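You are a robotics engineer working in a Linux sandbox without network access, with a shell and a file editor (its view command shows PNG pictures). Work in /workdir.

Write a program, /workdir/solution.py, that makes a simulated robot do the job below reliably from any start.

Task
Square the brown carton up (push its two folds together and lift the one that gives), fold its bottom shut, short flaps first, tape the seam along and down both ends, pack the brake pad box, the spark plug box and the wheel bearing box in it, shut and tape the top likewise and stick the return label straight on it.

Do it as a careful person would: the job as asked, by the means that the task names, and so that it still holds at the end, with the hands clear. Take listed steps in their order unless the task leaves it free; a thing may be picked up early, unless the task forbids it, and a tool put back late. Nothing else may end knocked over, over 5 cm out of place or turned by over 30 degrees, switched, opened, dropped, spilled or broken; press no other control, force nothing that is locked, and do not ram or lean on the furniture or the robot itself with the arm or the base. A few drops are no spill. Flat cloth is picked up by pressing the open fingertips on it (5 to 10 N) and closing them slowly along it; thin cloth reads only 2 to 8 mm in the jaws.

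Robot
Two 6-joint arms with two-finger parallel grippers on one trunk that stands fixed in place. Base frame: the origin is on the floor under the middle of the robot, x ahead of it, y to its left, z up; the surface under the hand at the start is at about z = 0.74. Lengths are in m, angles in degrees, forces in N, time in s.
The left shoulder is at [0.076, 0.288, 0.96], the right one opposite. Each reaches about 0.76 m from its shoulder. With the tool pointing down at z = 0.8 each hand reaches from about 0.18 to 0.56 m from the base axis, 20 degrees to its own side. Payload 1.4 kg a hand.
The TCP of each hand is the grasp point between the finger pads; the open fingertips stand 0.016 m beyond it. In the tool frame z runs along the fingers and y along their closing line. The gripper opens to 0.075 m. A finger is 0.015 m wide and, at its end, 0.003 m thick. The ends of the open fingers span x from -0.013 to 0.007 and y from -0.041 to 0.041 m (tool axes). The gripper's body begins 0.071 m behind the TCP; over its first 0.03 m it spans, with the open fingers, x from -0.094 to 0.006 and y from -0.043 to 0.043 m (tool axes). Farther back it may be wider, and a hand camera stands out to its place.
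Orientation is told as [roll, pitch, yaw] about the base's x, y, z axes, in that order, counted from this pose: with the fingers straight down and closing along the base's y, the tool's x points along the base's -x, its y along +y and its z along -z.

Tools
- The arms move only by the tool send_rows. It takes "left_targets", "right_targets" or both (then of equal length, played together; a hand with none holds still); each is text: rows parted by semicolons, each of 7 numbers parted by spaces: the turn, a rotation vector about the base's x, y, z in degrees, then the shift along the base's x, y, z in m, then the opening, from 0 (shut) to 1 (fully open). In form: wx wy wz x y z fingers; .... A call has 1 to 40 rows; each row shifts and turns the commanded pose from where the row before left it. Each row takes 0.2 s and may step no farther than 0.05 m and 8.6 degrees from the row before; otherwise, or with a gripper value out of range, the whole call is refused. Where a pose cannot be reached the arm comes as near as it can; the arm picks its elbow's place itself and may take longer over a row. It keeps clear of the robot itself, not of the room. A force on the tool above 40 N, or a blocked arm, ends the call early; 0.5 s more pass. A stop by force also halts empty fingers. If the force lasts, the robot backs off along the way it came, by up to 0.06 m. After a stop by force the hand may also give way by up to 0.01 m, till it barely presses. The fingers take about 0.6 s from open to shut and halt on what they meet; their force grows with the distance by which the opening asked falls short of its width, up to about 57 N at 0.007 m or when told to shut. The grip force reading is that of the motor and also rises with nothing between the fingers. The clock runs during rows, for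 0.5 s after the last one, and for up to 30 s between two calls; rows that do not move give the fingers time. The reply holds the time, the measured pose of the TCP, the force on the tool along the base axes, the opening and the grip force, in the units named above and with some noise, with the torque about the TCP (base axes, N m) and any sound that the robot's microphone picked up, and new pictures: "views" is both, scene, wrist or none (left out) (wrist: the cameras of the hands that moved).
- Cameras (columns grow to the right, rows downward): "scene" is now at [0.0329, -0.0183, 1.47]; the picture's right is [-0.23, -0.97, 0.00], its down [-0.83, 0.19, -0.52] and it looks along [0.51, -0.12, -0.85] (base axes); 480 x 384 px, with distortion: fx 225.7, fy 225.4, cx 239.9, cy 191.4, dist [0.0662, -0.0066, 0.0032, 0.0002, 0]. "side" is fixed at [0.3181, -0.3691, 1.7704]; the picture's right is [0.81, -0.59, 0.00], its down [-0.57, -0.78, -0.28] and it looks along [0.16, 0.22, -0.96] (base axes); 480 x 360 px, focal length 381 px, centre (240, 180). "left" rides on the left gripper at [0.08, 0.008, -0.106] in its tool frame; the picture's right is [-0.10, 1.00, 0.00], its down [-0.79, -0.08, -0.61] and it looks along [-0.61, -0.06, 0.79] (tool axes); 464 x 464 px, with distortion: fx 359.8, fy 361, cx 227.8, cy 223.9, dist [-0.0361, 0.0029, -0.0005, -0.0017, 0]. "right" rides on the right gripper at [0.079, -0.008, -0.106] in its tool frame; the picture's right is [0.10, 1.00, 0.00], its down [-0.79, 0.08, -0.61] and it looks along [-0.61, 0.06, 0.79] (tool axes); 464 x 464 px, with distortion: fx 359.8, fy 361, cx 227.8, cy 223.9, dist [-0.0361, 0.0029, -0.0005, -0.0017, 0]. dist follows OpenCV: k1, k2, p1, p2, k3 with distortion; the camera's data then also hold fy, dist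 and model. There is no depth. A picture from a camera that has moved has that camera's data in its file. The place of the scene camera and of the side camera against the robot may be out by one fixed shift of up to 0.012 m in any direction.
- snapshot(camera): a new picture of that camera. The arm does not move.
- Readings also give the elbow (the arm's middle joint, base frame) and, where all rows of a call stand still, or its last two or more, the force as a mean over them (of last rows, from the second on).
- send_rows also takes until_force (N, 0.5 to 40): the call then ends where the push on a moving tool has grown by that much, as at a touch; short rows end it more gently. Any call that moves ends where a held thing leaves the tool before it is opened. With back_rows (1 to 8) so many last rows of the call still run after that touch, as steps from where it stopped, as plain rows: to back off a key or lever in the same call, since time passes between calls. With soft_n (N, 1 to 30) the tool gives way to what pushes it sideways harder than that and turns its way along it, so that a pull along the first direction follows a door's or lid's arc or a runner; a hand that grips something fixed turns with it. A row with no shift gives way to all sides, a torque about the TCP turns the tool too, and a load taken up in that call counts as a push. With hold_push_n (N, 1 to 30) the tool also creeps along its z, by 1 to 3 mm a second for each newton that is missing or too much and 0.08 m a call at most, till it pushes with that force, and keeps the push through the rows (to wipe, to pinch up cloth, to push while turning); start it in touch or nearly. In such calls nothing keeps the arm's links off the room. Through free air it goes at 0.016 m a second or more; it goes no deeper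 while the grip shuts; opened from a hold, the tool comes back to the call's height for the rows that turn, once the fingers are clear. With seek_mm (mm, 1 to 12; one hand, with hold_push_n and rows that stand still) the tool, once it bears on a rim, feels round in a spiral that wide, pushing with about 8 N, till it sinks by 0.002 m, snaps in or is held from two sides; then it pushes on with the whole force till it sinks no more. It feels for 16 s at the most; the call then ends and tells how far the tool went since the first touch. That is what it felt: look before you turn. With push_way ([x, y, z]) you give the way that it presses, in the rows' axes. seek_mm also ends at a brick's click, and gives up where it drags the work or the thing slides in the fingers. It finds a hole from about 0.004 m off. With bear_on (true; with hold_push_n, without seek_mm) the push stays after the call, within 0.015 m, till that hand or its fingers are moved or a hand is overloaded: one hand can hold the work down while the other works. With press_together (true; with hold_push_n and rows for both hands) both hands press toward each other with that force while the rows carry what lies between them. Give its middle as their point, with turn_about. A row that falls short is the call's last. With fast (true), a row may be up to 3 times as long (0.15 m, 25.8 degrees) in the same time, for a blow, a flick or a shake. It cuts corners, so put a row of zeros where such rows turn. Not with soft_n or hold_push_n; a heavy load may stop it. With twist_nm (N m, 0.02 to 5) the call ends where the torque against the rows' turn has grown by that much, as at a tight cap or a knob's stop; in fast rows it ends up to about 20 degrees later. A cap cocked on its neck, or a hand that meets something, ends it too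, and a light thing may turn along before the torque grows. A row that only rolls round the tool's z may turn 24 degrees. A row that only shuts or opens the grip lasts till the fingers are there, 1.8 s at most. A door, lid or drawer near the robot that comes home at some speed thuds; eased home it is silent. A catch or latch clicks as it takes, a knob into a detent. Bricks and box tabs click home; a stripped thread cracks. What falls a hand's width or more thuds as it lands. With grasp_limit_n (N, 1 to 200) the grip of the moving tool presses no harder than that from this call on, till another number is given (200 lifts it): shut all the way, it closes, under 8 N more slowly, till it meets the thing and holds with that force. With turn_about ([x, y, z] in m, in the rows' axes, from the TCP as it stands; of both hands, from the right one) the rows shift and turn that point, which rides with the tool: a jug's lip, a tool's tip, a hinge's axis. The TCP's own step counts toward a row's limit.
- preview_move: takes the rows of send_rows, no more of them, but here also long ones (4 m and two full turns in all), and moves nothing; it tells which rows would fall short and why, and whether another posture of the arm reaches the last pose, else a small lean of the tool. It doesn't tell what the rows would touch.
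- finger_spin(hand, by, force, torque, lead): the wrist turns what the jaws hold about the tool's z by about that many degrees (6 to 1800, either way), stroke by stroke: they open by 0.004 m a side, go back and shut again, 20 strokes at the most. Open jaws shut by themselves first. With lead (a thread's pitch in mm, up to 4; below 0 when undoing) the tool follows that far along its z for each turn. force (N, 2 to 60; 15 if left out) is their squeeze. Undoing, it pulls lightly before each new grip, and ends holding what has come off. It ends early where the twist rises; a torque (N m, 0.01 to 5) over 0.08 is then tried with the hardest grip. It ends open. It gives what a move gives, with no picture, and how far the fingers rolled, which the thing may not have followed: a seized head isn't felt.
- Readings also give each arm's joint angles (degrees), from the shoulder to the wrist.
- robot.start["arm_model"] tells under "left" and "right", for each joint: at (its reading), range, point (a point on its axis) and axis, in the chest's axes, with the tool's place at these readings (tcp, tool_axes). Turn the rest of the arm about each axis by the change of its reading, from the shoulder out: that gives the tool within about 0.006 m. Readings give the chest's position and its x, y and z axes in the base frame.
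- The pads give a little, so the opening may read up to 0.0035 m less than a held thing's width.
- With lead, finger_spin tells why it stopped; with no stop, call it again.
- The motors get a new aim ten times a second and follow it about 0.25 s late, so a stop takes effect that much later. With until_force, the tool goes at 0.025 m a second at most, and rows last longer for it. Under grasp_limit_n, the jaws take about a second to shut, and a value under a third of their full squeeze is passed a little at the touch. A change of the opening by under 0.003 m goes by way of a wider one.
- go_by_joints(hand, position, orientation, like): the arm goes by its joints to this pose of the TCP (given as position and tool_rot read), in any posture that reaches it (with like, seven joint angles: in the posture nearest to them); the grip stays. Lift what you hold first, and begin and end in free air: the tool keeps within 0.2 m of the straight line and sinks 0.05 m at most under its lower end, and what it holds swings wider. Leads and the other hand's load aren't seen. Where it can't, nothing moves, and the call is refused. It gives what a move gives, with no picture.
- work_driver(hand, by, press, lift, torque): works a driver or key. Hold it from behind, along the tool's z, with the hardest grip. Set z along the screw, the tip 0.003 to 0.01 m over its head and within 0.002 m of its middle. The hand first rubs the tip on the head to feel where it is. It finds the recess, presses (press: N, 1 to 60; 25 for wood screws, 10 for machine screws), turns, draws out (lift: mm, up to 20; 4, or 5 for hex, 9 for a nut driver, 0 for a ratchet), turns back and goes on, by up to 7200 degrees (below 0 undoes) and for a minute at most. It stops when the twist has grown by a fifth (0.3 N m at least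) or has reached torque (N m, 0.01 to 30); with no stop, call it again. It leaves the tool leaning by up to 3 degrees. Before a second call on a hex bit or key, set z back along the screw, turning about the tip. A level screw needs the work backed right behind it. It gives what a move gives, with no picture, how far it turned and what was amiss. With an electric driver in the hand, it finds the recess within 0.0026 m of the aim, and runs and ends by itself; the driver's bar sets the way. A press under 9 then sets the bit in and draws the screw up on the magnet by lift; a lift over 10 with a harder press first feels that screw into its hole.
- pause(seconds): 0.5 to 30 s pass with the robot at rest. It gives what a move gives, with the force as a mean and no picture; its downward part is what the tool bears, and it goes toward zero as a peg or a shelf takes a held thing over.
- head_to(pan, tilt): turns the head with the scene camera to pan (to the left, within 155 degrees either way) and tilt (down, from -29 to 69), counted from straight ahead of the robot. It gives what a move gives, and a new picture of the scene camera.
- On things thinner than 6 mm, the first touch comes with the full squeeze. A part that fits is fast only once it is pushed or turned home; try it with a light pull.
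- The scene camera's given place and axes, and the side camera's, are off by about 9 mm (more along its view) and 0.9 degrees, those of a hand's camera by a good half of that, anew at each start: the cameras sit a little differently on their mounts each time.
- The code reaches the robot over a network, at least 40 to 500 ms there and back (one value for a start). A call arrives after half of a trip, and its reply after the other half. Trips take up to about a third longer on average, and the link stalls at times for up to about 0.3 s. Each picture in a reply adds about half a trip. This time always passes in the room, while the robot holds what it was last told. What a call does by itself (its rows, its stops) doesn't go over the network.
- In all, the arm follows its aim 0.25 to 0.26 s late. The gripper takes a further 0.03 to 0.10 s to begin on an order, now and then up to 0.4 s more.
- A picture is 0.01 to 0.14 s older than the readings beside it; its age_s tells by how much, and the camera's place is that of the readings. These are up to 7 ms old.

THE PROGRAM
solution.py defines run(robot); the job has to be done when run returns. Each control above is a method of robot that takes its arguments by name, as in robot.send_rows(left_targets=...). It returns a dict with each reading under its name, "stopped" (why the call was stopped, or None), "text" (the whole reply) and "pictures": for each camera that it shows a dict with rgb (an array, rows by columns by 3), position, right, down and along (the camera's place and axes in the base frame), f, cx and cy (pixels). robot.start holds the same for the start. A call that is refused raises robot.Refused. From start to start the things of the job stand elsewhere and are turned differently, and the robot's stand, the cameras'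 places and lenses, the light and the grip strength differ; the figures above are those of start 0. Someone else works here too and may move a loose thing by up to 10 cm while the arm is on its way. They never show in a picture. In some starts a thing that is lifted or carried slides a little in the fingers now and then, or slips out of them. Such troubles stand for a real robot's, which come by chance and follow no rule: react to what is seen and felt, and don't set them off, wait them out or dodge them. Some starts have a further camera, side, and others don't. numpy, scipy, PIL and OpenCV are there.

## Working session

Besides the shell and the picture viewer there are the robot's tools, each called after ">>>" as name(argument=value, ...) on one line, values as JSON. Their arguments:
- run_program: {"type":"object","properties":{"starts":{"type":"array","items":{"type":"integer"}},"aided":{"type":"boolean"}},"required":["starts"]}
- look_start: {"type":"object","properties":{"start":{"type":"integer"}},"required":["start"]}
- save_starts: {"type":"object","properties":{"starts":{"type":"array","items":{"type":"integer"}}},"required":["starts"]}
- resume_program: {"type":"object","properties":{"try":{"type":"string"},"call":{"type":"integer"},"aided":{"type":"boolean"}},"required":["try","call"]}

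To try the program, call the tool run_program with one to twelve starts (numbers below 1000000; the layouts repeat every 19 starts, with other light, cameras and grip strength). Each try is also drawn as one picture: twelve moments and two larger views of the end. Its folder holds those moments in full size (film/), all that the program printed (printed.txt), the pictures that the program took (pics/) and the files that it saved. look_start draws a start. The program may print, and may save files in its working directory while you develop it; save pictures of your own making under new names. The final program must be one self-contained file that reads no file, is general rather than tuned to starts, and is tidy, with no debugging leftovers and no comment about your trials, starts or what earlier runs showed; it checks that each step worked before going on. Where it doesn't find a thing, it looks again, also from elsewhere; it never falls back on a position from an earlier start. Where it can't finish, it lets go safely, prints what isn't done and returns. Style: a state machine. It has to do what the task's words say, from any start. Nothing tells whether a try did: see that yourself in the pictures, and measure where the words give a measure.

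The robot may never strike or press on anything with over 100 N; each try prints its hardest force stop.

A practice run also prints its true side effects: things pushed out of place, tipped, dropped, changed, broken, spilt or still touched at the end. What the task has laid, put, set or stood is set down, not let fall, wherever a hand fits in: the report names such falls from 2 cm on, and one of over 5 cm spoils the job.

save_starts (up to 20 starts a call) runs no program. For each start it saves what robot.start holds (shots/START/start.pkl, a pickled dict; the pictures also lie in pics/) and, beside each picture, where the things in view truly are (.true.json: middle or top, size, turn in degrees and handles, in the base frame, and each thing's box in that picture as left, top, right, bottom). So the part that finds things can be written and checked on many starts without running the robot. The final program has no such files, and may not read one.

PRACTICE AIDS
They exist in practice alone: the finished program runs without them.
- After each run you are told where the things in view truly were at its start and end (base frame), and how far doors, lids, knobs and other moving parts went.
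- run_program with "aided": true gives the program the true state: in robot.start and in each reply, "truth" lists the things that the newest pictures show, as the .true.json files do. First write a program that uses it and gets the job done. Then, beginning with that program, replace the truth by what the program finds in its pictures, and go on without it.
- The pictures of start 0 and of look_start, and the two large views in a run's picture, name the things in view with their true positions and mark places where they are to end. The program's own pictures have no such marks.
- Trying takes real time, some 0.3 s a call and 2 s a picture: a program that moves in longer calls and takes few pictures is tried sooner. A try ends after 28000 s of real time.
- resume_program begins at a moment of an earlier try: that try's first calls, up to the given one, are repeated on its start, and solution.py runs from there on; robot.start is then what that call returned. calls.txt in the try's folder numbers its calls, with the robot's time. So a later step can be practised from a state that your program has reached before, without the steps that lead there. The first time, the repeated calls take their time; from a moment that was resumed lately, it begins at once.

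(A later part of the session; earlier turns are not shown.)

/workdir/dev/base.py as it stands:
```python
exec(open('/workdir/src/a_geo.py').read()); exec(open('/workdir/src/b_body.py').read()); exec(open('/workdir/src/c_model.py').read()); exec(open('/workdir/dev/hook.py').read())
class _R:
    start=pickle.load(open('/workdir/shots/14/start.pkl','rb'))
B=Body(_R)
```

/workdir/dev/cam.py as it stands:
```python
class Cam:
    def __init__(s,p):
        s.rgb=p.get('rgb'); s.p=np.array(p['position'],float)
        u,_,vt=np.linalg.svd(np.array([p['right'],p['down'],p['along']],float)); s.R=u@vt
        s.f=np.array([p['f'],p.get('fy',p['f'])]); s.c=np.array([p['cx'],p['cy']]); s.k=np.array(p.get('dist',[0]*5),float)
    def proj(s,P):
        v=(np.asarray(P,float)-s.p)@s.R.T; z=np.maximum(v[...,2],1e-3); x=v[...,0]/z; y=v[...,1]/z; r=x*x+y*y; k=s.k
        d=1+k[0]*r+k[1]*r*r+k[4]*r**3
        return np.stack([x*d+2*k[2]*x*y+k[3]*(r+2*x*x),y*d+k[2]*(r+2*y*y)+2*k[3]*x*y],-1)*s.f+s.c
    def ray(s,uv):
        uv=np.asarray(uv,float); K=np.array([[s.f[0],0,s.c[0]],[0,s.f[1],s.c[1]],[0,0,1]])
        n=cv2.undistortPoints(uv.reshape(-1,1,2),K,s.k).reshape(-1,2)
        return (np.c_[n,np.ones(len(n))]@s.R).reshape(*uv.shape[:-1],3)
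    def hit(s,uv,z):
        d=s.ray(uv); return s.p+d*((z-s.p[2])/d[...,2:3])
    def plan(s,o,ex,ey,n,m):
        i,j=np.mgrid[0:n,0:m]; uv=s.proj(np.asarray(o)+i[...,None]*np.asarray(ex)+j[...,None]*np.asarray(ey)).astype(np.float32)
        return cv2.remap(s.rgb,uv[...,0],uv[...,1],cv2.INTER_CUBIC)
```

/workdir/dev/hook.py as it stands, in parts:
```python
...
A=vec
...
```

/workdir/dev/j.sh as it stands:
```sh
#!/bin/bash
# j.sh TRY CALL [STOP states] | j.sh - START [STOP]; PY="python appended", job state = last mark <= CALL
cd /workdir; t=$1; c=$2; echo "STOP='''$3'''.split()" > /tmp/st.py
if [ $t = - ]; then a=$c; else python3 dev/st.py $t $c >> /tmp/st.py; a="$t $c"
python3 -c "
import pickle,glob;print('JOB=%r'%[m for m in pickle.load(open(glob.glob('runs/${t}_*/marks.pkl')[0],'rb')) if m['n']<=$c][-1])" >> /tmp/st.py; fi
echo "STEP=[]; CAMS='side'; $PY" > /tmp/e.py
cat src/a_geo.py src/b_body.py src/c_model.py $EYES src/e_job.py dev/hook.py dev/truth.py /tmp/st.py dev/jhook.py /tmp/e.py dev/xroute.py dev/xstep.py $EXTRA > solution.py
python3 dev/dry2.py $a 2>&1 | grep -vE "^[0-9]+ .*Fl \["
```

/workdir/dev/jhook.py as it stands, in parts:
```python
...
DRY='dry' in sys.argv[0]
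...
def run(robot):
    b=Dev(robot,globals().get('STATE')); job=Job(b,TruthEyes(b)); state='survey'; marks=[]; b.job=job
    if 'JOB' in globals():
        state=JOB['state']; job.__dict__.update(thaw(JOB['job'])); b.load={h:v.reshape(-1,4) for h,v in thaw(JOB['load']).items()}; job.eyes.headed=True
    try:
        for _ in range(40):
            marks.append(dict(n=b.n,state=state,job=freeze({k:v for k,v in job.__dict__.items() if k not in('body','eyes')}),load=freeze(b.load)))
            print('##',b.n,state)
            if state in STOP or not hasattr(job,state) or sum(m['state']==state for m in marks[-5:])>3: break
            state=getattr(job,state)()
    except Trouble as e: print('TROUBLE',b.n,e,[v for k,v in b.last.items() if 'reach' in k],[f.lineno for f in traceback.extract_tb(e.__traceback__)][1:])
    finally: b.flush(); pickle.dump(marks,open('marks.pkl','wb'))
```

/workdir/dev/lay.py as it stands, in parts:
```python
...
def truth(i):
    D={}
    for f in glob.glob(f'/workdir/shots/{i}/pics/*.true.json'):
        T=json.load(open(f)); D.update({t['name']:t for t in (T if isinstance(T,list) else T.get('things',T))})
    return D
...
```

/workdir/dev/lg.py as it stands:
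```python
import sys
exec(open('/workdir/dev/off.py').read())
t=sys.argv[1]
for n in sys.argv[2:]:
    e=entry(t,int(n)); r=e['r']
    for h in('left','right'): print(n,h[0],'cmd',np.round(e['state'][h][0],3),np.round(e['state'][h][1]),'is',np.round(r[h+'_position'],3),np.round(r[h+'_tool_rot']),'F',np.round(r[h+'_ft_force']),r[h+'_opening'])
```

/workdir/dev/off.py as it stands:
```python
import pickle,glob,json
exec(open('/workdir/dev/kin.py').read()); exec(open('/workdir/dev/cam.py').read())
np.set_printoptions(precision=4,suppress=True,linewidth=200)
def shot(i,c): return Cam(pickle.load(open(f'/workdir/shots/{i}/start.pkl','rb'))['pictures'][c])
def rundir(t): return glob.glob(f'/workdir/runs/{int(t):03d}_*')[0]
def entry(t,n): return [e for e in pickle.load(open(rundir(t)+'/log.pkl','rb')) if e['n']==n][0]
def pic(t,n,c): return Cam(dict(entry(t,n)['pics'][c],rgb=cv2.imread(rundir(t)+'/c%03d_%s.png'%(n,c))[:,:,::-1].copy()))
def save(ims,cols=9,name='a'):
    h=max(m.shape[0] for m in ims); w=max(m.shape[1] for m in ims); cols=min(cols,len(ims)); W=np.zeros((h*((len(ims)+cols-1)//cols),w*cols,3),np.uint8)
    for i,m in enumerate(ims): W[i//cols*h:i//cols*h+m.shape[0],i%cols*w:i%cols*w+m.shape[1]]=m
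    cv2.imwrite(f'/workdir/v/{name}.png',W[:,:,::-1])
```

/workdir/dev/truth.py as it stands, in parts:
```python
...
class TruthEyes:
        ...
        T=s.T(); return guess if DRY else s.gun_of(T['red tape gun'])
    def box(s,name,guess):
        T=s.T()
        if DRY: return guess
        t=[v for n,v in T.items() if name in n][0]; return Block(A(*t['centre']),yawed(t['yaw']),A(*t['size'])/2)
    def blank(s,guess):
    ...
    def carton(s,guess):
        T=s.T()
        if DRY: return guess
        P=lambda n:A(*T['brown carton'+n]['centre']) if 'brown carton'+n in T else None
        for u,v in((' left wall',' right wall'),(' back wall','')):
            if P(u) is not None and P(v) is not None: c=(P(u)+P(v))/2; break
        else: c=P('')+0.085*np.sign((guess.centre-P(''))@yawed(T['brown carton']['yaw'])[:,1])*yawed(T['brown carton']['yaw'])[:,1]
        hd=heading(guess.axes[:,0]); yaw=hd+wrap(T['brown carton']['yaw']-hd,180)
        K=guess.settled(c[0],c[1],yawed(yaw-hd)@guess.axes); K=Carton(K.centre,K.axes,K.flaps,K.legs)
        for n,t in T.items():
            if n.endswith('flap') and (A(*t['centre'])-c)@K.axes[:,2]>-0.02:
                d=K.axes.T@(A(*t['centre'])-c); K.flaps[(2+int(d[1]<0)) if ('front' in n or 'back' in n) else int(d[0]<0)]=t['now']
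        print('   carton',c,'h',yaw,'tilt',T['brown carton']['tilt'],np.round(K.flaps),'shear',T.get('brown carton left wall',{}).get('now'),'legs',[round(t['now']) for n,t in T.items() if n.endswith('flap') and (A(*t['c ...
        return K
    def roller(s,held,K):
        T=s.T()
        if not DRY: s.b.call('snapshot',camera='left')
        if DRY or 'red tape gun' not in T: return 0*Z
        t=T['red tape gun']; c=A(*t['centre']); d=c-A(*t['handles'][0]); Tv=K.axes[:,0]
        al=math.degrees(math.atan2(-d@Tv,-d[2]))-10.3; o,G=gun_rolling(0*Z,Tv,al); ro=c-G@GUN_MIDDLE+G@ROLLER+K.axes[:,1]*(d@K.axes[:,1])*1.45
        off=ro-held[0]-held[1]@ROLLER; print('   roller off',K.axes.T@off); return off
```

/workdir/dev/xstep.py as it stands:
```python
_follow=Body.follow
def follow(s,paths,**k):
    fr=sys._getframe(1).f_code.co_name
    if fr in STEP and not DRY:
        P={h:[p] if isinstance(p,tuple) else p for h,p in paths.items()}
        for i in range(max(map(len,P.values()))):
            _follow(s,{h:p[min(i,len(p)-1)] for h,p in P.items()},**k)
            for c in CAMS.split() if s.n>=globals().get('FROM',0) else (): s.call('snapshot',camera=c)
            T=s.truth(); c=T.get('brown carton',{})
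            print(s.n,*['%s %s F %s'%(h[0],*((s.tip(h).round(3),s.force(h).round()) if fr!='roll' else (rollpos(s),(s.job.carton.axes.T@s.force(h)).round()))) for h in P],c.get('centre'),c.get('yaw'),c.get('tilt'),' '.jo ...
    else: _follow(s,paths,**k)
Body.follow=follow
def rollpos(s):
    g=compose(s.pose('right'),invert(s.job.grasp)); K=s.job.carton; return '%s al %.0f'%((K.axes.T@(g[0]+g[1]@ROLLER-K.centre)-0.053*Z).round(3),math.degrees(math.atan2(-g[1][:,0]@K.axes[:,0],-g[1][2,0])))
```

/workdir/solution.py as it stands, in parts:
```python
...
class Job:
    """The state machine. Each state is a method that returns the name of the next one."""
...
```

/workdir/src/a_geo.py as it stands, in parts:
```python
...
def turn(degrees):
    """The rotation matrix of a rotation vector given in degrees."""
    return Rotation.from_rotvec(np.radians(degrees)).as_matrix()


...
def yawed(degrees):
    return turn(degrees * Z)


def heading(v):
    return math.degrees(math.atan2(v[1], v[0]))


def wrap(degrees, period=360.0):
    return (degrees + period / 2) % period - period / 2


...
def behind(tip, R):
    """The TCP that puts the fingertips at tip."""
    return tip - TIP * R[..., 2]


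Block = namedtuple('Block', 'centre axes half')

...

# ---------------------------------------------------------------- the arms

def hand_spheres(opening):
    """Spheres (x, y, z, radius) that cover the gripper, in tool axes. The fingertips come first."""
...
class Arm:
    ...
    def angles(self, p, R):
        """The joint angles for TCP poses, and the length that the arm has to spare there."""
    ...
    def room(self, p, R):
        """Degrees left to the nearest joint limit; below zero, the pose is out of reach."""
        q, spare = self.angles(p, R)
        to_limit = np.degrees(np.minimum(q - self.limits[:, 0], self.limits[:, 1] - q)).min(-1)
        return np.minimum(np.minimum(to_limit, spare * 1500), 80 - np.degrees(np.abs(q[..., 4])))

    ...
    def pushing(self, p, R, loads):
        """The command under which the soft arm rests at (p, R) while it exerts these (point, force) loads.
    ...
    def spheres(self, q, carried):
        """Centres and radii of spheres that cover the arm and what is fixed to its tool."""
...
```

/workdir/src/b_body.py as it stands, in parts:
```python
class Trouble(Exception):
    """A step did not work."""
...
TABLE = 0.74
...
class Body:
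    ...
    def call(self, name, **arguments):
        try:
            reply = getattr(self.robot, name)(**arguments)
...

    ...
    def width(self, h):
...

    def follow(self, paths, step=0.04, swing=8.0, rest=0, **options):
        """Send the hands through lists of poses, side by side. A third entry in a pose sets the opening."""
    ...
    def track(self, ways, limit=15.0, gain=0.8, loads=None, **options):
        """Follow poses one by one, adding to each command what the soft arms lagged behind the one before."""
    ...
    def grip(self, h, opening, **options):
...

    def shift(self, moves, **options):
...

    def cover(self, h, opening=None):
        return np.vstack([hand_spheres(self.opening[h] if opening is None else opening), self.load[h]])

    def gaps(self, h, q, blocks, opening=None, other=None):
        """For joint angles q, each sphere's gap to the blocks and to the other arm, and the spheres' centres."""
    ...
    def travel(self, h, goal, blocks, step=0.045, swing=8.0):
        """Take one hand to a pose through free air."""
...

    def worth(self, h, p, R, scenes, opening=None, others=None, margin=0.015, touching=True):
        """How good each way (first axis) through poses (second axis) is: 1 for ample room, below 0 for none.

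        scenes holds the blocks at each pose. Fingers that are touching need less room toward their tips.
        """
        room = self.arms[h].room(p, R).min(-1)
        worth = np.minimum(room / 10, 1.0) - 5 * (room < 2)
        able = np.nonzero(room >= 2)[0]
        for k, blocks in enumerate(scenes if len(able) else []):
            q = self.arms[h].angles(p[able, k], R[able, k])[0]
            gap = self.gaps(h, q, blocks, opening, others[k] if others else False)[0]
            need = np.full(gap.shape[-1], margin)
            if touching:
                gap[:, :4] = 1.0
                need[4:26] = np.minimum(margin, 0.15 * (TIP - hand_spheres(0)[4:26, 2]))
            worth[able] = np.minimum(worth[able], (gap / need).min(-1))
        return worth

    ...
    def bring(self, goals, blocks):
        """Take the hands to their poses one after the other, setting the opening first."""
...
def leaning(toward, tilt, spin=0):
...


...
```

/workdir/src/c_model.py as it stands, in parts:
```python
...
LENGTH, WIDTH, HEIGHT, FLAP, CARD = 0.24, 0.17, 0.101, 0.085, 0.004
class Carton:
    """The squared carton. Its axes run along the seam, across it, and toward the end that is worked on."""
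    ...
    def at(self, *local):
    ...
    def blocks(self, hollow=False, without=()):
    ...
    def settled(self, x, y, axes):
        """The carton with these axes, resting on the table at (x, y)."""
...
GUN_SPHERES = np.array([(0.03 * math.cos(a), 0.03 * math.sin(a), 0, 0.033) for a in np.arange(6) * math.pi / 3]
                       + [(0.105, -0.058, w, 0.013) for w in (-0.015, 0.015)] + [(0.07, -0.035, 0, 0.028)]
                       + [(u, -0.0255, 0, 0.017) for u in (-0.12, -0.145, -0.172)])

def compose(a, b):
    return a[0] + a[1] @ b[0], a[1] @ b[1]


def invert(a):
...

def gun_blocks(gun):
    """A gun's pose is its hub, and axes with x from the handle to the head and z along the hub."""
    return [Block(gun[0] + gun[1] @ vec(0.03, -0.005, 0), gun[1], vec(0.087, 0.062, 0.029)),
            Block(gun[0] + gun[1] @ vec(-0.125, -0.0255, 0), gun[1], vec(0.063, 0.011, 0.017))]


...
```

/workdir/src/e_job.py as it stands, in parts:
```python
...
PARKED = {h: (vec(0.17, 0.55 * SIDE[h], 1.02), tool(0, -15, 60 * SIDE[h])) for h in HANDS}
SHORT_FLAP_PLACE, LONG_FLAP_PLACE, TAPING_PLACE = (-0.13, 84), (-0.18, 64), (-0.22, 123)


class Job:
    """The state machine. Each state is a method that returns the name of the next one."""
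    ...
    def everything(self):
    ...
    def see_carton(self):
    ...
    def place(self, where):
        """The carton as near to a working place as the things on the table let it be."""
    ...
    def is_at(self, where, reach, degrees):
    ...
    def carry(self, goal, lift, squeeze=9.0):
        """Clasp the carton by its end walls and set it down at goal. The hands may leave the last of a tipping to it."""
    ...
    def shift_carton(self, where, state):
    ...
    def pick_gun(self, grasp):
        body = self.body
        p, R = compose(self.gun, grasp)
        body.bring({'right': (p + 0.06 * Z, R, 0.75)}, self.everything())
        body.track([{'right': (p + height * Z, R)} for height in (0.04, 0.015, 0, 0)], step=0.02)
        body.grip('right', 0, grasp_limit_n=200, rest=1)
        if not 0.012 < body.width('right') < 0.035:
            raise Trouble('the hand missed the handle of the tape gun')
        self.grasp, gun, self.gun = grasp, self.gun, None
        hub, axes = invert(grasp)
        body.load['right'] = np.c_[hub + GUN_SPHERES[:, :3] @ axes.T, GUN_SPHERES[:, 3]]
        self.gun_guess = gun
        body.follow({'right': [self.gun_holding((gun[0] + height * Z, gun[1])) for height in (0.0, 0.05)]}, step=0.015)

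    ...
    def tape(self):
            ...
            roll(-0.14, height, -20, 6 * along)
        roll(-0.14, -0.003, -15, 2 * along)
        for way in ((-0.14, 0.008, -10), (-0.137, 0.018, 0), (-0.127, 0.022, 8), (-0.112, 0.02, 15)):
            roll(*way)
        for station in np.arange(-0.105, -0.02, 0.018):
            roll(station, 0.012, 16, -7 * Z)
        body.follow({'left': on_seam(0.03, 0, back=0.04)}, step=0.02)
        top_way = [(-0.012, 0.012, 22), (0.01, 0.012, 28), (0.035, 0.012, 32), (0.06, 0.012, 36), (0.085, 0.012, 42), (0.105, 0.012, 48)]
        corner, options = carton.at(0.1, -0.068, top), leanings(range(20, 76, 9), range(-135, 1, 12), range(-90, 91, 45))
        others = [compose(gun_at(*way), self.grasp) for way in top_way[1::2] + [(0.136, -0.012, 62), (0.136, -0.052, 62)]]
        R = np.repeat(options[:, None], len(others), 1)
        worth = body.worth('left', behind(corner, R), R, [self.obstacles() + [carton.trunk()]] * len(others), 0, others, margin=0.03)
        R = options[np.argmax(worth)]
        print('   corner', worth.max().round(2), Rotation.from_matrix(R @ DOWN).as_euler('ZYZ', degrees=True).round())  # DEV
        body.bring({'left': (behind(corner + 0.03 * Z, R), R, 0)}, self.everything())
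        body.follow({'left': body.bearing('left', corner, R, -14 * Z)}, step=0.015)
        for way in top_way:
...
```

View /workdir/v/a.png

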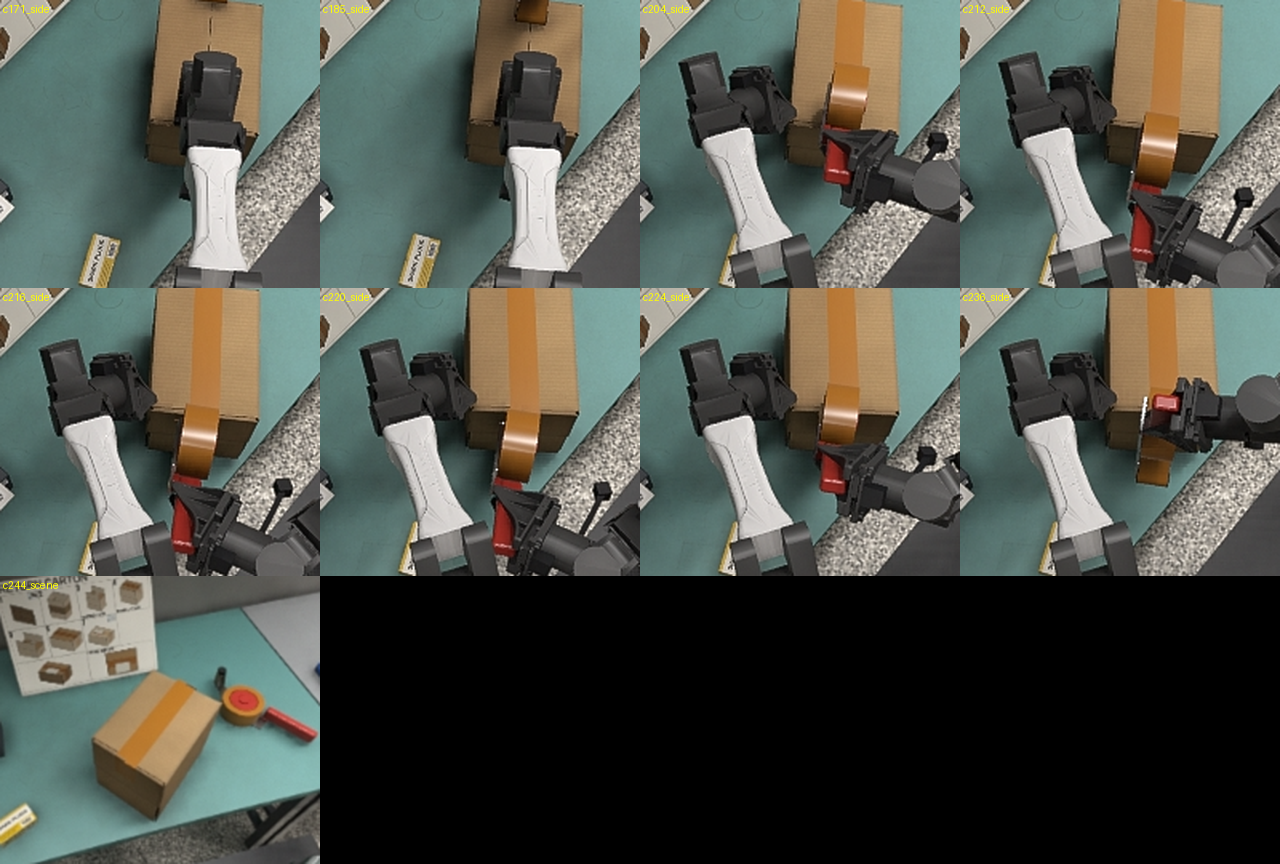

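```bash
cd /workdir && python3 - <<'E'
exec(open('dev/off.py').read())
a=pic(58,244,'scene').rgb[160:260,210:330]; b=pic(58,236,'side').rgb[130:230,230:350]; c=pic(58,204,'side').rgb[110:210,210:330]
up=lambda m:cv2.resize(np.clip(m*1.5,0,255).astype(np.uint8),None,fx=4,fy=4,interpolation=cv2.INTER_CUBIC)
save([up(a),up(b),up(c)])
for n in (189,190,191,192,193,204,212,216,220,236):
    r=entry(58,n)['r']; print(n,r['left_position'],r['left_tool_rot'],r['left_ft_force'],r['left_opening'])
E
```

```text
189 [0.38, -0.1369, 0.9387] [0.4, -41.1, -58.2] [-3.1, 1.5, 12.7] 0.0376
190 [0.3663, -0.115, 0.9669] [0.2, -42.8, -57.9] [1.6, -2.0, -0.1] 0.0379
191 [0.4456, -0.0835, 0.9654] [-44.1, -35.4, -37.3] [-4.7, 2.5, -1.7] 0.0001
192 [0.4363, -0.0837, 0.9343] [-46.9, -33.7, -37.4] [1.9, 2.2, 15.3] 0.0001
193 [0.4364, -0.0838, 0.9342] [-47.0, -33.6, -37.2] [0.2, 1.2, 14.4] 0.0001
204 [0.4364, -0.0838, 0.9342] [-47.1, -33.6, -37.2] [1.0, 1.6, 13.8] 0.0001
212 [0.4364, -0.0839, 0.9342] [-47.2, -33.6, -37.1] [0.8, 1.6, 12.3] 0.0001
216 [0.4381, -0.0862, 0.9342] [-47.1, -34.5, -37.3] [1.0, -0.1, 11.3] 0.0001
220 [0.439, -0.0869, 0.9339] [-47.0, -34.9, -37.4] [0.1, 0.5, 11.9] 0.0001
236 [0.439, -0.0869, 0.9339] [-47.0, -34.9, -37.3] [0.1, 0.8, 13.6] 0.0001
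```

View /workdir/v/a.png

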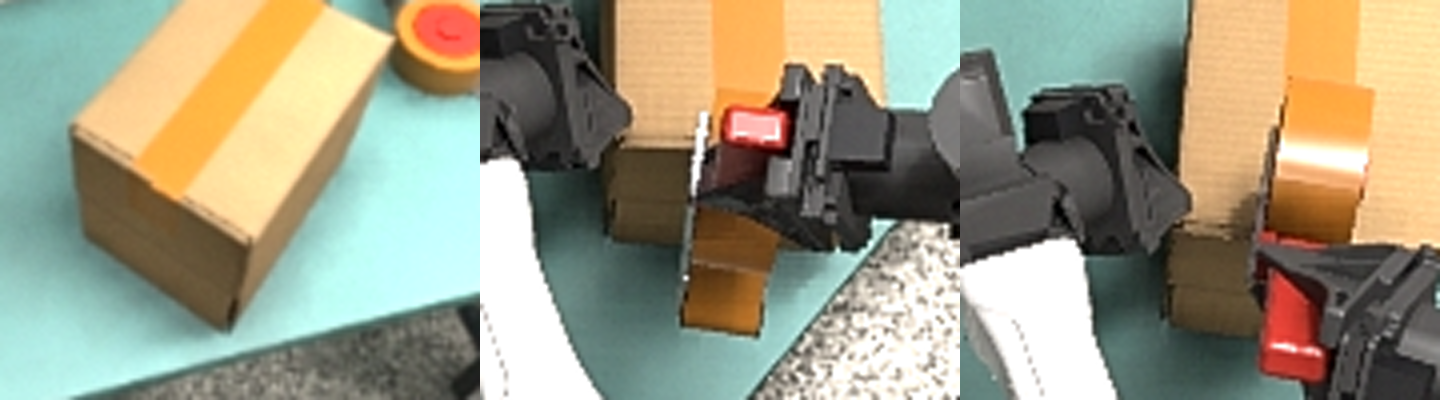

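```bash
cd /workdir; python3 - <<'E'
exec(open('dev/off.py').read())
e=entry(56,152); c=pic(56,152,'left'); r=e['r']; print(r['left_opening'])
from scipy.spatial.transform import Rotation
R=Rotation.from_euler('xyz',r['left_tool_rot'],degrees=True).as_matrix()@np.diag([-1.,1,-1]); p=np.array(r['left_position'])
m=c.plan(p+R@[0.006,-0.08,0.03],-R[:,2]*0.0004,R[:,1]*0.0004,300,400); m=np.clip(m*2.5,0,255).astype(np.uint8).copy()
for y in np.arange(-0.08,0.081,0.02): cv2.line(m,(int((y+.08)/.0004),0),(int((y+.08)/.0004),300),(255,255,0),1)
for z in np.arange(0.02,-0.09,-0.02): cv2.line(m,(0,int((.03-z)/.0004)),(400,int((.03-z)/.0004)),(0,255,255),1)
s=shot(14,'scene').rgb
a=cv2.resize(pic(58,185,'side').rgb[100:200,240:340],None,fx=4,fy=4,interpolation=cv2.INTER_CUBIC)
save([m,np.clip(a*1.8,0,255).astype(np.uint8),np.clip(cv2.resize(pic(39,258,'scene').rgb[190:310,50:170],None,fx=3.3,fy=3.3,interpolation=cv2.INTER_CUBIC)*1.8,0,255).astype(np.uint8)])
print(entry(39,258)['r']['left_opening'])
E
```

```text
0.0298
0.075
```

View /workdir/v/a.png

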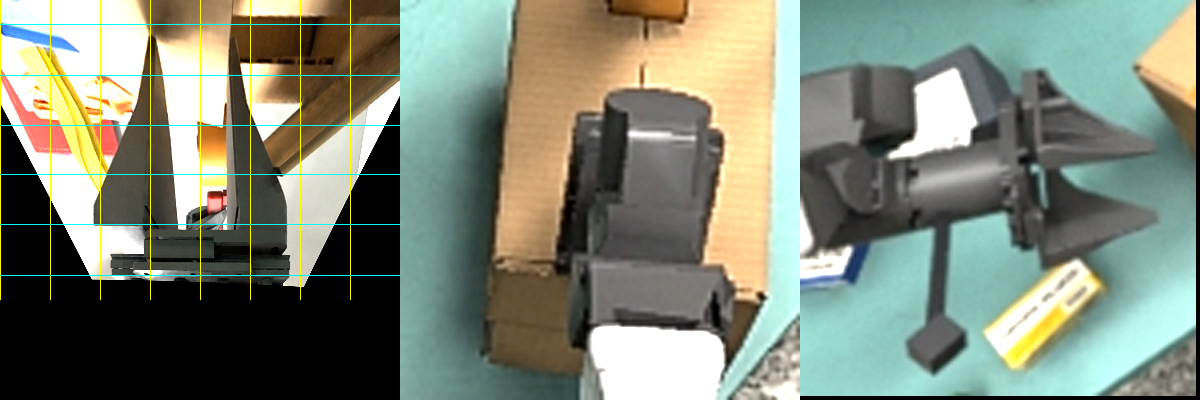

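```bash
cd /workdir && python3 - <<'E'
s=open('src/b_body.py').read()
s=s.replace('''    def worth(self, h,''','''    def climb(self, h, pose, blocks, height, opening):
        """Poses that lead up out of a narrow place, each with the most room that is to be had near the one below."""
        arm, way = self.arms[h], [pose]
        while way[-1][0][2] < height:
            change = np.zeros(6)
            for spread in (1, 0.6, 0.3, 0.15):
                trials = np.vstack([change, change + self.random.normal(0, spread, (100, 6)) * (1, 1, 0, 1, 1, 1)])
                p, R = way[-1][0] + 0.03 * Z + 0.008 * trials[:, :3], turn(4 * trials[:, 3:]) @ way[-1][1]
                gap = self.gaps(h, arm.angles(p, R)[0], blocks, opening, False)[0].min(-1)
                merit = np.minimum(gap, 0.025) + 0.003 * np.minimum(arm.room(p, R) - 6, 0) - 0.001 * (trials ** 2).sum(1)
                change = trials[np.argmax(merit)]
            way.append((p[np.argmax(merit)], R[np.argmax(merit)]))
        return way

    def worth(self, h,''')
open('src/b_body.py','w').write(s)
E
cat > /tmp/t.py <<'E'
exec(open('/workdir/dev/base.py').read())
import time
h='left'; arm=B.arms[h]
def box_spheres(half):
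    return np.array([(i*(half[0]-0.012),j*(half[1]-0.012),k*(half[2]-0.012),0.015) for i in(-1,0,1) for j in(-1,1) for k in (-1,1)])
for x,y,hd in ((.41,-.13,84),(.41,-.13,105),(.41,-.13,123),(.43,-.2,123),(.43,-.2,100),(.41,-.06,100)):
  K=Carton(0*Z,np.eye(3),legs=False).settled(x,y,yawed(hd)); bl=K.blocks(hollow=True); print(x,y,hd)
  for nm,half,lat,base in (('spark',A(.045,.024,.013),-0.04,0),('brake',A(.0525,.027,.017),0.026,0),('bear',A(.027,.027,.012),0.02,0.034)):
    best=[]
    for lean in (12,20,28,35):
      # tool in box frame: box x toward left end
      Rg=leaning(180,lean); pg=behind(A(0,0,0.008-half[2]),Rg)
      c,ax=invert((pg,Rg)); sp=box_spheres(half); B.load[h]=np.c_[c+sp[:,:3]@ax.T,sp[:,3]]
      for tilt in (0,6,12,18,24):
        for s in (-0.025,-0.035,-0.045,-0.055):
            ax=K.axes@turn(tilt*np.sign(lat)*X); cen=K.at(s,lat,0); cen[2]=0.748+base+np.abs(ax[2])@half
            p,R=compose((cen,ax),(pg,Rg)); op=(2*half[1]+0.008)/0.075
            g=B.gaps(h,arm.angles(p,R)[0],bl,op,False)[0][4:]; g=np.r_[g[:42],g[-13:]].min()
            best.append((min(g,arm.room(p,R)/500)-tilt/6000,lean,tilt,s,p,R,op,B.load[h]))
    b=max(best,key=lambda b:b[0]); B.load[h]=b[7]; t=time.time()
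    w=B.climb(h,(b[4],b[5]),bl,0.975,b[6])
    print('  ',nm,round(b[0],3),b[1:4],'gaps',[int(1000*B.gaps(h,arm.angles(*q)[0],bl,b[6],False)[0].min()) for q in w[1:]],'room',[int(arm.room(*q)) for q in w],'tilt',[int(np.degrees(np.arccos(-q[1][2,2]))) for q in w],round(time.time()-t,2))
E
python3 /tmp/t.py
```

```text
0.41 -0.13 84
   spark 0.006 (12, 24, -0.025) gaps [14, 14, 22, 22, 25, 35, 56] room [18, 12, 8, 10, 7, 6, 6, 6] tilt [26, 26, 27, 28, 28, 30, 32, 34] 0.32
   brake -0.001 (35, 12, -0.055) gaps [6, 5, 5, 6, 23, 29, 47] room [10, 6, 6, 6, 6, 6, 7, 7] tilt [36, 37, 39, 39, 37, 35, 36, 37] 0.35
   bear 0.002 (35, 6, -0.055) gaps [13, 15, 17, 25, 34, 56] room [23, 7, 6, 7, 7, 6, 6] tilt [35, 37, 40, 41, 39, 41, 43] 0.27
0.41 -0.13 105
   spark 0.006 (20, 24, -0.045) gaps [16, 16, 18, 22, 25, 33, 53] room [7, 15, 9, 6, 8, 8, 6, 7] tilt [30, 33, 33, 34, 34, 35, 37, 40] 0.28
   brake 0.004 (35, 18, -0.055) gaps [7, 7, 6, 6, 20, 30, 48] room [22, 7, 9, 6, 7, 6, 8, 6] tilt [38, 38, 38, 40, 40, 39, 41, 43] 0.27
   bear 0.005 (35, 12, -0.055) gaps [15, 16, 18, 25, 32, 54] room [26, 8, 7, 6, 9, 6, 6] tilt [36, 38, 39, 40, 41, 42, 44] 0.23
0.41 -0.13 123
   spark 0.005 (28, 24, -0.055) gaps [15, 14, 13, 16, 24, 32, 55] room [19, 8, 7, 6, 6, 6, 6, 7] tilt [36, 36, 36, 38, 37, 37, 39, 41] 0.31
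   brake 0.004 (35, 18, -0.055) gaps [7, 8, 8, 11, 25, 32, 53] room [48, 32, 14, 8, 6, 11, 7, 6] tilt [38, 37, 34, 36, 35, 35, 37, 39] 0.28
   bear 0.005 (35, 12, -0.055) gaps [16, 16, 19, 25, 34, 58] room [45, 16, 7, 6, 6, 6, 6] tilt [36, 36, 36, 37, 38, 40, 42] 0.24
0.43 -0.2 123
   spark -0.018 (35, 0, -0.025) gaps [-11, -10, -10, -7, 19, 29, 47] room [-7, 21, 19, 6, 9, 6, 6, 6] tilt [34, 38, 39, 39, 39, 37, 40, 42] 0.27
   brake -0.022 (35, 24, -0.025) gaps [-5, -5, 3, 22, 25, 35, 54] room [-7, 37, 31, 7, 10, 8, 6, 6] tilt [41, 43, 43, 37, 37, 38, 40, 42] 0.28
   bear -0.019 (35, 6, -0.025) gaps [-5, 3, 23, 30, 37, 57] room [-6, 31, 8, 8, 6, 6, 6] tilt [35, 38, 32, 33, 34, 37, 39] 0.25
0.43 -0.2 100
   spark -0.015 (35, 24, -0.045) gaps [8, 8, 8, 9, 10, 24, 45] room [-5, 5, 6, 9, 9, 7, 6, 6] tilt [41, 47, 48, 50, 53, 54, 56, 58] 0.28
   brake -0.019 (35, 0, -0.035) gaps [-6, 1, 3, 3, 3, 18, 33] room [-8, 7, 6, 9, 10, 9, 6, 8] tilt [34, 41, 45, 48, 50, 52, 54, 57] 0.28
   bear -0.02 (35, 0, -0.025) gaps [-5, -5, 18, 26, 42, 57] room [-4, 29, 20, 18, 7, 6, 6] tilt [34, 39, 39, 41, 41, 43, 45] 0.24
0.41 -0.06 100
   spark 0.006 (12, 24, -0.025) gaps [14, 14, 23, 24, 25, 35, 56] room [55, 46, 42, 36, 26, 11, 6, 6] tilt [26, 26, 26, 24, 22, 22, 24, 26] 0.28
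   brake 0.002 (20, 12, -0.045) gaps [15, 15, 16, 24, 28, 37, 51] room [28, 12, 7, 6, 9, 6, 7, 7] tilt [23, 23, 24, 24, 22, 23, 25, 27] 0.28
   bear 0.012 (28, 18, -0.055) gaps [16, 17, 24, 26, 37, 55] room [27, 13, 6, 6, 6, 6, 7] tilt [32, 32, 32, 32, 33, 34, 35] 0.26
```

```bash
cd /workdir && python3 - <<'E'
s=open('src/e_job.py').read()
s=s.replace("corner, options = carton.at(0.1, -0.068, top)","corner, options = carton.at(0.07, -0.068, top)")
s=s.replace("""SHORT_FLAP_PLACE, LONG_FLAP_PLACE, TAPING_PLACE = (-0.13, 84), (-0.18, 64), (-0.22, 123)
""","""SHORT_FLAP_PLACE, LONG_FLAP_PLACE, TAPING_PLACE = (-0.13, 84), (-0.18, 64), (-0.22, 123)
TURNING_PLACE, PACKING_PLACE = (-0.15, 90), (-0.09, 92)
BERTHS = {'spark': (-0.04, 0, -22), 'brake': (0.026, 0, 14), 'bearing': (0.015, 0.034, 8)}
""")
s+='''
    # ------------------------------------------------------------ states: turning over and packing

    def turn_over(self):
        """Tip the carton away from the robot twice, so that it stands on its taped bottom."""
        carton = self.carton
        if self.face == 'bottom':
            if not self.is_at(TURNING_PLACE, 0.04, 10):
                return self.shift_carton(TURNING_PLACE, 'turn_over')
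            carton = self.carton = Carton(carton.centre, carton.axes @ turn(180 * X), legs=False)
            self.face = 'top'
        if carton.axes[2, 2] > 0.5:
            return 'pack'
        if carton.axes[2, 2] < -0.5:
            self.carry(carton.settled(self.work_x, TURNING_PLACE[0], yawed(TURNING_PLACE[1]) @ turn(-90 * X)), 0.008)
        else:
            self.carry(self.place(PACKING_PLACE), 0.008)
        self.see_carton()
        return 'turn_over'

    def box_grasps(self, box, lean):
        """The tool's poses in the axes of a box, each with those axes turned so that the tool leans toward their -x."""
        R = leaning(180, lean)
        turns = (0, 180, 90, -90) if box.half[0] < 0.03 else (0, 180)
        return (behind((0.008 - box.half[2]) * Z, R), R), [(box.centre, box.axes @ yawed(angle)) for angle in turns]

    def reach_for(self, name, lean):
        """The best of a box's grasps with that lean: its worth, the grasp and the box's pose."""
        grasp, poses = self.box_grasps(self.things[name], lean)
        p, R = (np.array([[compose((centre + height * Z, axes), grasp)[k] for height in (0, 0.07)] for centre, axes in poses]) for k in (0, 1))
        blocks = [block for block in self.everything() if block is not self.things[name]]
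        worth = self.body.worth('left', p, R, [blocks] * 2, 1.0, margin=0.008)
        return worth.max(), grasp, poses[np.argmax(worth)]

    def pick_box(self, name, lean):
        """Take a box with the left hand, looking again from close by, and return the grasp."""
        body, lag = self.body, None
        for _ in range(4):
            _, grasp, pose = self.reach_for(name, lean)
            p, R = compose(pose, grasp)
            body.bring({'left': (p + 0.07 * Z, R, 1)}, self.everything())
            self.things[name] = box = self.eyes.box(name, self.things[name])
            if np.linalg.norm(box.centre - pose[0]) < 0.02 and abs(wrap(heading(box.axes[:, 0]) - heading(pose[1][:, 0]), 90)) < 15:
                break
        else:
            raise Trouble('the %s box does not stay in its place' % name)
        grasp, poses = self.box_grasps(box, lean)
        p, R = compose(max(poses, key=lambda option: option[1][:, 0] @ pose[1][:, 0]), grasp)
        body.track([{'left': (p + height * Z, R)} for height in (0.055, 0.04, 0.018, 0.003, 0)], step=0.02)
        body.grip('left', 0, grasp_limit_n=35, rest=1)
        if abs(body.width('left') - 2 * box.half[1]) > 0.008:
            body.grip('left', 1)
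            body.shift({'left': 0.07 * Z})
            raise Trouble('the hand missed the %s box' % name)
        del self.things[name]
        body.hold('left', grasp, block_spheres(box.half))
        body.track([{'left': (p + height * Z, R)} for height in (0.02, 0.05)], step=0.015)
        return grasp

    def lower_box(self, way, width):
        """Lower the held box along a way, let go of it at the end, and draw the hand back the same way."""
        body = self.body
        body.travel('left', body.arms['left'].pushing(*way[0], [(way[0][0], 2 * Z)]), self.everything())
        body.track([{'left': pose} for pose in way[:1] + way[:-1] + [(way[-1][0] + 0.006 * Z, way[-1][1])]], step=0.02)
        body.follow({'left': way[-1]}, step=0.006, rest=1)
        body.grip('left', (width + 0.009) / 0.075)
        body.load['left'] = np.zeros((0, 4))
        body.follow({'left': way[-2::-1]}, step=0.02)

    def pack(self):
        """Set the next box down toward the right end, where it leaves the left short flap room to swing in."""
        names = [name for name in BERTHS if name in self.things]
        if not names:
            return 'fold_short'
        if not self.is_at(PACKING_PLACE, 0.03, 15):
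            return self.shift_carton(PACKING_PLACE, 'pack')
        body, carton, name = self.body, self.carton, names[0]
        half, (lane, floor, tilt) = self.things[name].half, BERTHS[name]
        blocks, axes, plans = self.everything(), carton.axes @ turn(tilt * X), []
        opening = (2 * half[1] + 0.008) / 0.075
        for lean in (12, 20, 28, 35):
            reach, grasp, _ = self.reach_for(name, lean)
            berths = [compose((carton.at(station, lane, 0.008 - HEIGHT / 2 + floor + np.abs(axes[2]) @ half), axes), grasp) for station in (-0.025, -0.035, -0.045, -0.055)]
            worth = body.worth('left', *(np.array([[pose[k]] for pose in berths]) for k in (0, 1)), [blocks], opening, margin=0.008)
            plans.append((min(worth.max(), 0.7) + min(reach, 0.7) - abs(lean - 22) / 200, lean, berths[np.argmax(worth)], worth.max(), reach))
        _, lean, berth, *rest = max(plans, key=lambda plan: plan[0])
        print('   pack', name, lean, np.round(rest, 2))  # DEV
        self.pick_box(name, lean)
        self.lower_box(body.climb('left', berth, self.everything(), TABLE + 0.235, opening)[::-1], 2 * half[1])
        self.see_carton()
        return 'pack'
'''
s=s.replace("""        hub, axes = invert(grasp)
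        body.load['right'] = np.c_[hub + GUN_SPHERES[:, :3] @ axes.T, GUN_SPHERES[:, 3]]
""","""        body.hold('right', grasp, GUN_SPHERES)
""")
open('src/e_job.py','w').write(s)
s=open('src/b_body.py').read()
s=s.replace('''    def cover(self''','''    def hold(self, h, grasp, spheres):
        """Note that a hand holds a thing: the tool's pose and covering spheres, both in the thing's axes."""
        origin, axes = invert(grasp)
        self.load[h] = np.c_[origin + spheres[:, :3] @ axes.T, spheres[:, 3]]

    def cover(self''')
open('src/b_body.py','w').write(s)
s=open('src/c_model.py').read()
i=s.index('def compose'); j=s.index('def gun_blocks'); fn=s[i:j]; s=s[:i]+s[j:]
open('src/c_model.py','w').write(s)
s=open('src/a_geo.py').read()
s=s.replace("Block = namedtuple",fn+"Block = namedtuple")
s=s.replace('''

# ---------------------------------------------------------------- the arms''','''

def block_spheres(half):
    return np.array([(*((half - 0.012) * (i, j, k)), 0.015) for i in (-1, 0, 1) for j in (-1, 1) for k in (-1, 1)])


# ---------------------------------------------------------------- the arms''')
open('src/a_geo.py','w').write(s)
s=open('dev/truth.py').read()
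s=s.replace("""    def box(s,name,guess):
        T=s.T()
        if DRY: return guess""","""    def box(s,name,guess):
        s.b.call('snapshot',camera='left'); T=s.b.truth()
        if DRY: return guess
        if not any(name in n for n in T): T=s.T()""")
i=s.index("        P=lambda n:"); j=s.index("    def roller")
s=s[:i]+"""        P=lambda n:A(*T['brown carton'+n]['centre']) if 'brown carton'+n in T else None
        hd=heading(guess.axes[:,0]); yaw=hd+wrap(T['brown carton']['yaw']-hd,180)
        for u,v in((' left wall',' right wall'),(' back wall','')):
            if P(u) is not None and P(v) is not None: c=(P(u)+P(v))/2; break
        else: c=P('')+0.085*np.sign((guess.centre-P(''))@yawed(T['brown carton']['yaw'])[:,1])*yawed(T['brown carton']['yaw'])[:,1]*(T['brown carton']['tilt']>45 and T['brown carton']['tilt']<135)
        K=guess.settled(c[0],c[1],yawed(yaw-hd)@guess.axes); K=Carton(K.centre,K.axes,K.flaps,K.legs)
        face='bottom' if K.legs else 'top'
        for n,t in T.items():
            if n.endswith(face+' flap'):
                d=K.axes.T@(A(*t['centre'])-K.centre); K.flaps[(2+int(d[1]<0)) if ('front' in n or 'back' in n) else int(d[0]<0)]=t['now']
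        print('   carton',c,'h',yaw,'tilt',T['brown carton']['tilt'],np.round(K.flaps),'shear',T.get('brown carton left wall',{}).get('now'),'other',[round(t['now']) for n,t in T.items() if n.endswith('flap') and face not in n],[(n[:5],(K.axes.T@(A(*t['centre'])-K.centre)).round(3).tolist(),t['tilt']) for n,t in T.items() if n.endswith(' box') and np.linalg.norm(A(*t['centre'])-K.centre)<0.13])
        return K
"""+s[j:]
open('dev/truth.py','w').write(s)
E
STIFF=1 dev/j.sh 058 244 fold_short;  dev/j.sh 058 244 fold_short | tail -1
```

```text
## 244 turn_over
   clasp 0.73 [(array([-0.91, -0.  , -0.42]), 0.65), (array([ 0.47, -0.57, -0.68]), 0)] [0. 0. 0.]
## 255 turn_over
   clasp 1.15 [(array([-0.91,  0.32,  0.27]), 0.65), (array([0.64, 0.75, 0.13]), 0.65)] [0. 0. 0.]
## 266 turn_over
   clasp 1.36 [(array([-0.91,  0.21, -0.37]), 0.65), (array([ 0.75,  0.22, -0.62]), 0.65)] [0. 0. 0.]
## 277 turn_over
## 277 turn_over
```

```bash
cd /workdir && sed -i "s/sum(m\['state'\]==state for m in marks\[-5:\])>3/sum(m['state']==state for m in marks[-7:])>5/" dev/jhook.py && STIFF=1 dev/j.sh 058 244 fold_short;  dev/j.sh 058 244 pack | tail -1
```

```text
## 244 turn_over
   clasp 0.73 [(array([-0.91, -0.  , -0.42]), 0.65), (array([ 0.47, -0.57, -0.68]), 0)] [0. 0. 0.]
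## 255 turn_over
   clasp 1.15 [(array([-0.91,  0.32,  0.27]), 0.65), (array([0.64, 0.75, 0.13]), 0.65)] [0. 0. 0.]
## 266 turn_over
   clasp 1.36 [(array([-0.91,  0.21, -0.37]), 0.65), (array([ 0.75,  0.22, -0.62]), 0.65)] [0. 0. 0.]
## 277 turn_over
## 277 pack
   pack spark 20 [0.9 1. ]
TROUBLE 287 the hand missed the spark box [] [1130, 1096]
## 277 pack
```

>>> resume_program(try="058_start14", call=244, aided=true)

```text
start 14: the program ran to its end; ended at 502 s after 33 calls; force stops 0; side effects: none; picture: runs/059_start14/film.png
truly, at the start (base frame, m): brown carton middle [0.46, -0.06, 0.742], turned -90.0 degrees; brake pad box middle [0.321, 0.267, 0.757], turned -93.0 degrees; brown carton inside top [0.415, -0.06, 0.828], turned -90.0 degrees; spark plug box middle [0.365, 0.119, 0.753], turned -65.0 degrees; wheel bearing box middle [0.545, 0.323, 0.752], turned 61.0 degrees; return label middle [0.585, 0.19, 0.815], turned -90.0 degrees; brown carton front bottom flap middle [0.366, -0.06, 0.742], turned to 0.0 degrees (shut 90.0, open 0.0); brown carton left bottom flap middle [0.37, -0.025, 0.749], turned to 0.0 degrees (shut 90.0, open 0.0); brown carton back bottom flap middle [0.366, -0.23, 0.752], turned to 0.0 degrees (shut 90.0, open 0.0); brown carton left wall middle [0.46, -0.025, 0.749], turned to 2.0 degrees (shut 90.0, open 0.0); brown carton back wall middle [0.46, -0.23, 0.752], turned to 178.0 degrees (shut 90.0, open 0.0); brown carton left top flap middle [0.55, -0.025, 0.749], turned to 0.0 degrees (shut 90.0, open 0.0); brown carton front top flap middle [0.554, -0.06, 0.742], turned to 0.0 degrees (shut 90.0, open 0.0); label feeder middle [0.611, 0.19, 0.777], turned -90.0 degrees; brown carton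 back top flap middle [0.554, -0.23, 0.752], turned to 0.0 degrees (shut 90.0, open 0.0)
truly, at the end (base frame, m): brown carton middle [0.357, -0.09, 0.876], turned -88.0 degrees; brake pad box middle [0.321, 0.267, 0.757], turned -93.0 degrees; brown carton inside top [0.444, -0.087, 0.921], turned -88.0 degrees; spark plug box middle [0.365, 0.12, 0.753], turned -66.0 degrees; wheel bearing box middle [0.545, 0.323, 0.752], turned 61.0 degrees; return label middle [0.585, 0.19, 0.815], turned -90.0 degrees; yellow filter element middle [0.02, 0.875, 0.769], turned 0.0 degrees; red tape gun middle [0.512, -0.544, 0.769], turned 32.0 degrees
truly, parts that move: brown carton front bottom flap turns from 90 (shut) to 0 (open) degrees: 0 at the start, 0 to 90.2 on the way, 90 at the end; brown carton left bottom flap turns from 90 (shut) to 0 (open) degrees: 0 at the start, 0 to 91.6 on the way, 90.9 at the end; brown carton back bottom flap turns from 90 (shut) to 0 (open) degrees: 0 at the start, 0 to 90.4 on the way, 90.1 at the end; brown carton left wall turns from 90 (shut) to 0 (open) degrees: 2 at the start, 2 to 90.3 on the way, 87.7 at the end; brown carton back wall turns from 90 (shut) to 0 (open) degrees: 178 at the start, 89.7 to 178 on the way, 92.3 at the end; brown carton left top flap turns from 90 (shut) to 0 (open) degrees: 0 at the start, 0 to 2 on the way, 1.3 at the end; brown carton front top flap turns from 90 (shut) to 0 (open) degrees: 0 at the start, 0 to 1.9 on the way, 1.1 at the end; brown carton back top flap turns from 90 (shut) to 0 (open) degrees: 0 at the start, 0 to 0.5 on the way, 0.4 at the end
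## 244 turn_over
   clasp 0.73 [(array([-0.91, -0.  , -0.42]), 0.65), (array([ 0.47, -0.57, -0.68]), 0)] [0. 0. 0.]
   carton [ 0.433  -0.1495  0.876 ] h 90.99999999999999 tilt 90 [92. 93. 90. 90.] shear None other [0] []
## 255 turn_over
   clasp 1.15 [(array([-0.91,  0.32,  0.27]), 0.65), (array([0.64, 0.75, 0.13]), 0.65)] [0. 0. 0.]
   carton [ 0.455 -0.148  0.876] h 89.99999999999999 tilt 90 [0 0 0 0] shear None other [93] []
## 266 turn_over
   clasp 1.36 [(array([-0.91,  0.21, -0.37]), 0.65), (array([ 0.75,  0.22, -0.62]), 0.65)] [0. 0. 0.]
   carton [ 0.4419 -0.087   0.876 ] h 92.0 tilt 90 [0 0 0 0] shear None other [] []
## 277 turn_over
## 277 pack
```

```bash
cd /workdir && python3 dev/lg.py 59 259 260 261 262 263 | cut -c1-220; PY="STEP=['carry']; FROM=258" dev/j.sh 059 255 "pack" | tail -2; cat >> solution.py <<'E'
_t=Job.turn_over
def _once(s): _t(s); return 'end'
Job.turn_over=_once
E
```

```text
259 l cmd [ 0.426 -0.001  0.882] [  71.  -35. -147.] is [0.423 0.004 0.881] [  70.  -36. -148.] F [-1.  1.  1.] 0.0485
259 r cmd [ 0.423 -0.295  0.874] [ 82.   7. -50.] is [ 0.423 -0.296  0.88 ] [ 82.   6. -49.] F [ 1. -2.  0.] 0.0486
260 l cmd [ 0.409 -0.038  0.902] [  75.  -35. -157.] is [ 0.42  -0.014  0.89 ] [  72.  -36. -151.] F [-2.  9.  2.] 0.0485
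260 r cmd [ 0.406 -0.261  0.88 ] [ 83.   9. -42.] is [ 0.42  -0.285  0.88 ] [ 82.   6. -49.] F [ 0. -8. -1.] 0.0484
261 l cmd [ 0.428 -0.034  0.857] [-67. -49. -37.] is [ 0.447 -0.017  0.881] [-67. -51. -34.] F [-2.  8.  5.] 0.0481
261 r cmd [ 0.429 -0.259  0.861] [ -17.   44. -100.] is [ 0.434 -0.289  0.855] [-10.  40. -97.] F [-3. -8.  0.] 0.0484
262 l cmd [ 0.428 -0.033  0.839] [-66. -48. -37.] is [ 0.446 -0.017  0.869] [-68. -50. -33.] F [0. 6. 4.] 0.0481
262 r cmd [ 0.428 -0.26   0.844] [ -17.   44. -100.] is [ 0.431 -0.288  0.846] [-13.  40. -99.] F [-2. -9.  2.] 0.0484
263 l cmd [0.434 0.02  0.827] [-63. -44. -36.] is [0.439 0.016 0.837] [-64. -45. -35.] F [-2.  0.  2.] 0.0484
263 r cmd [ 0.432 -0.315  0.834] [-13.  39. -98.] is [ 0.434 -0.314  0.841] [-11.  39. -98.] F [-2.  1.  2.] 0.0484
## 277 turn_over
## 277 pack
```

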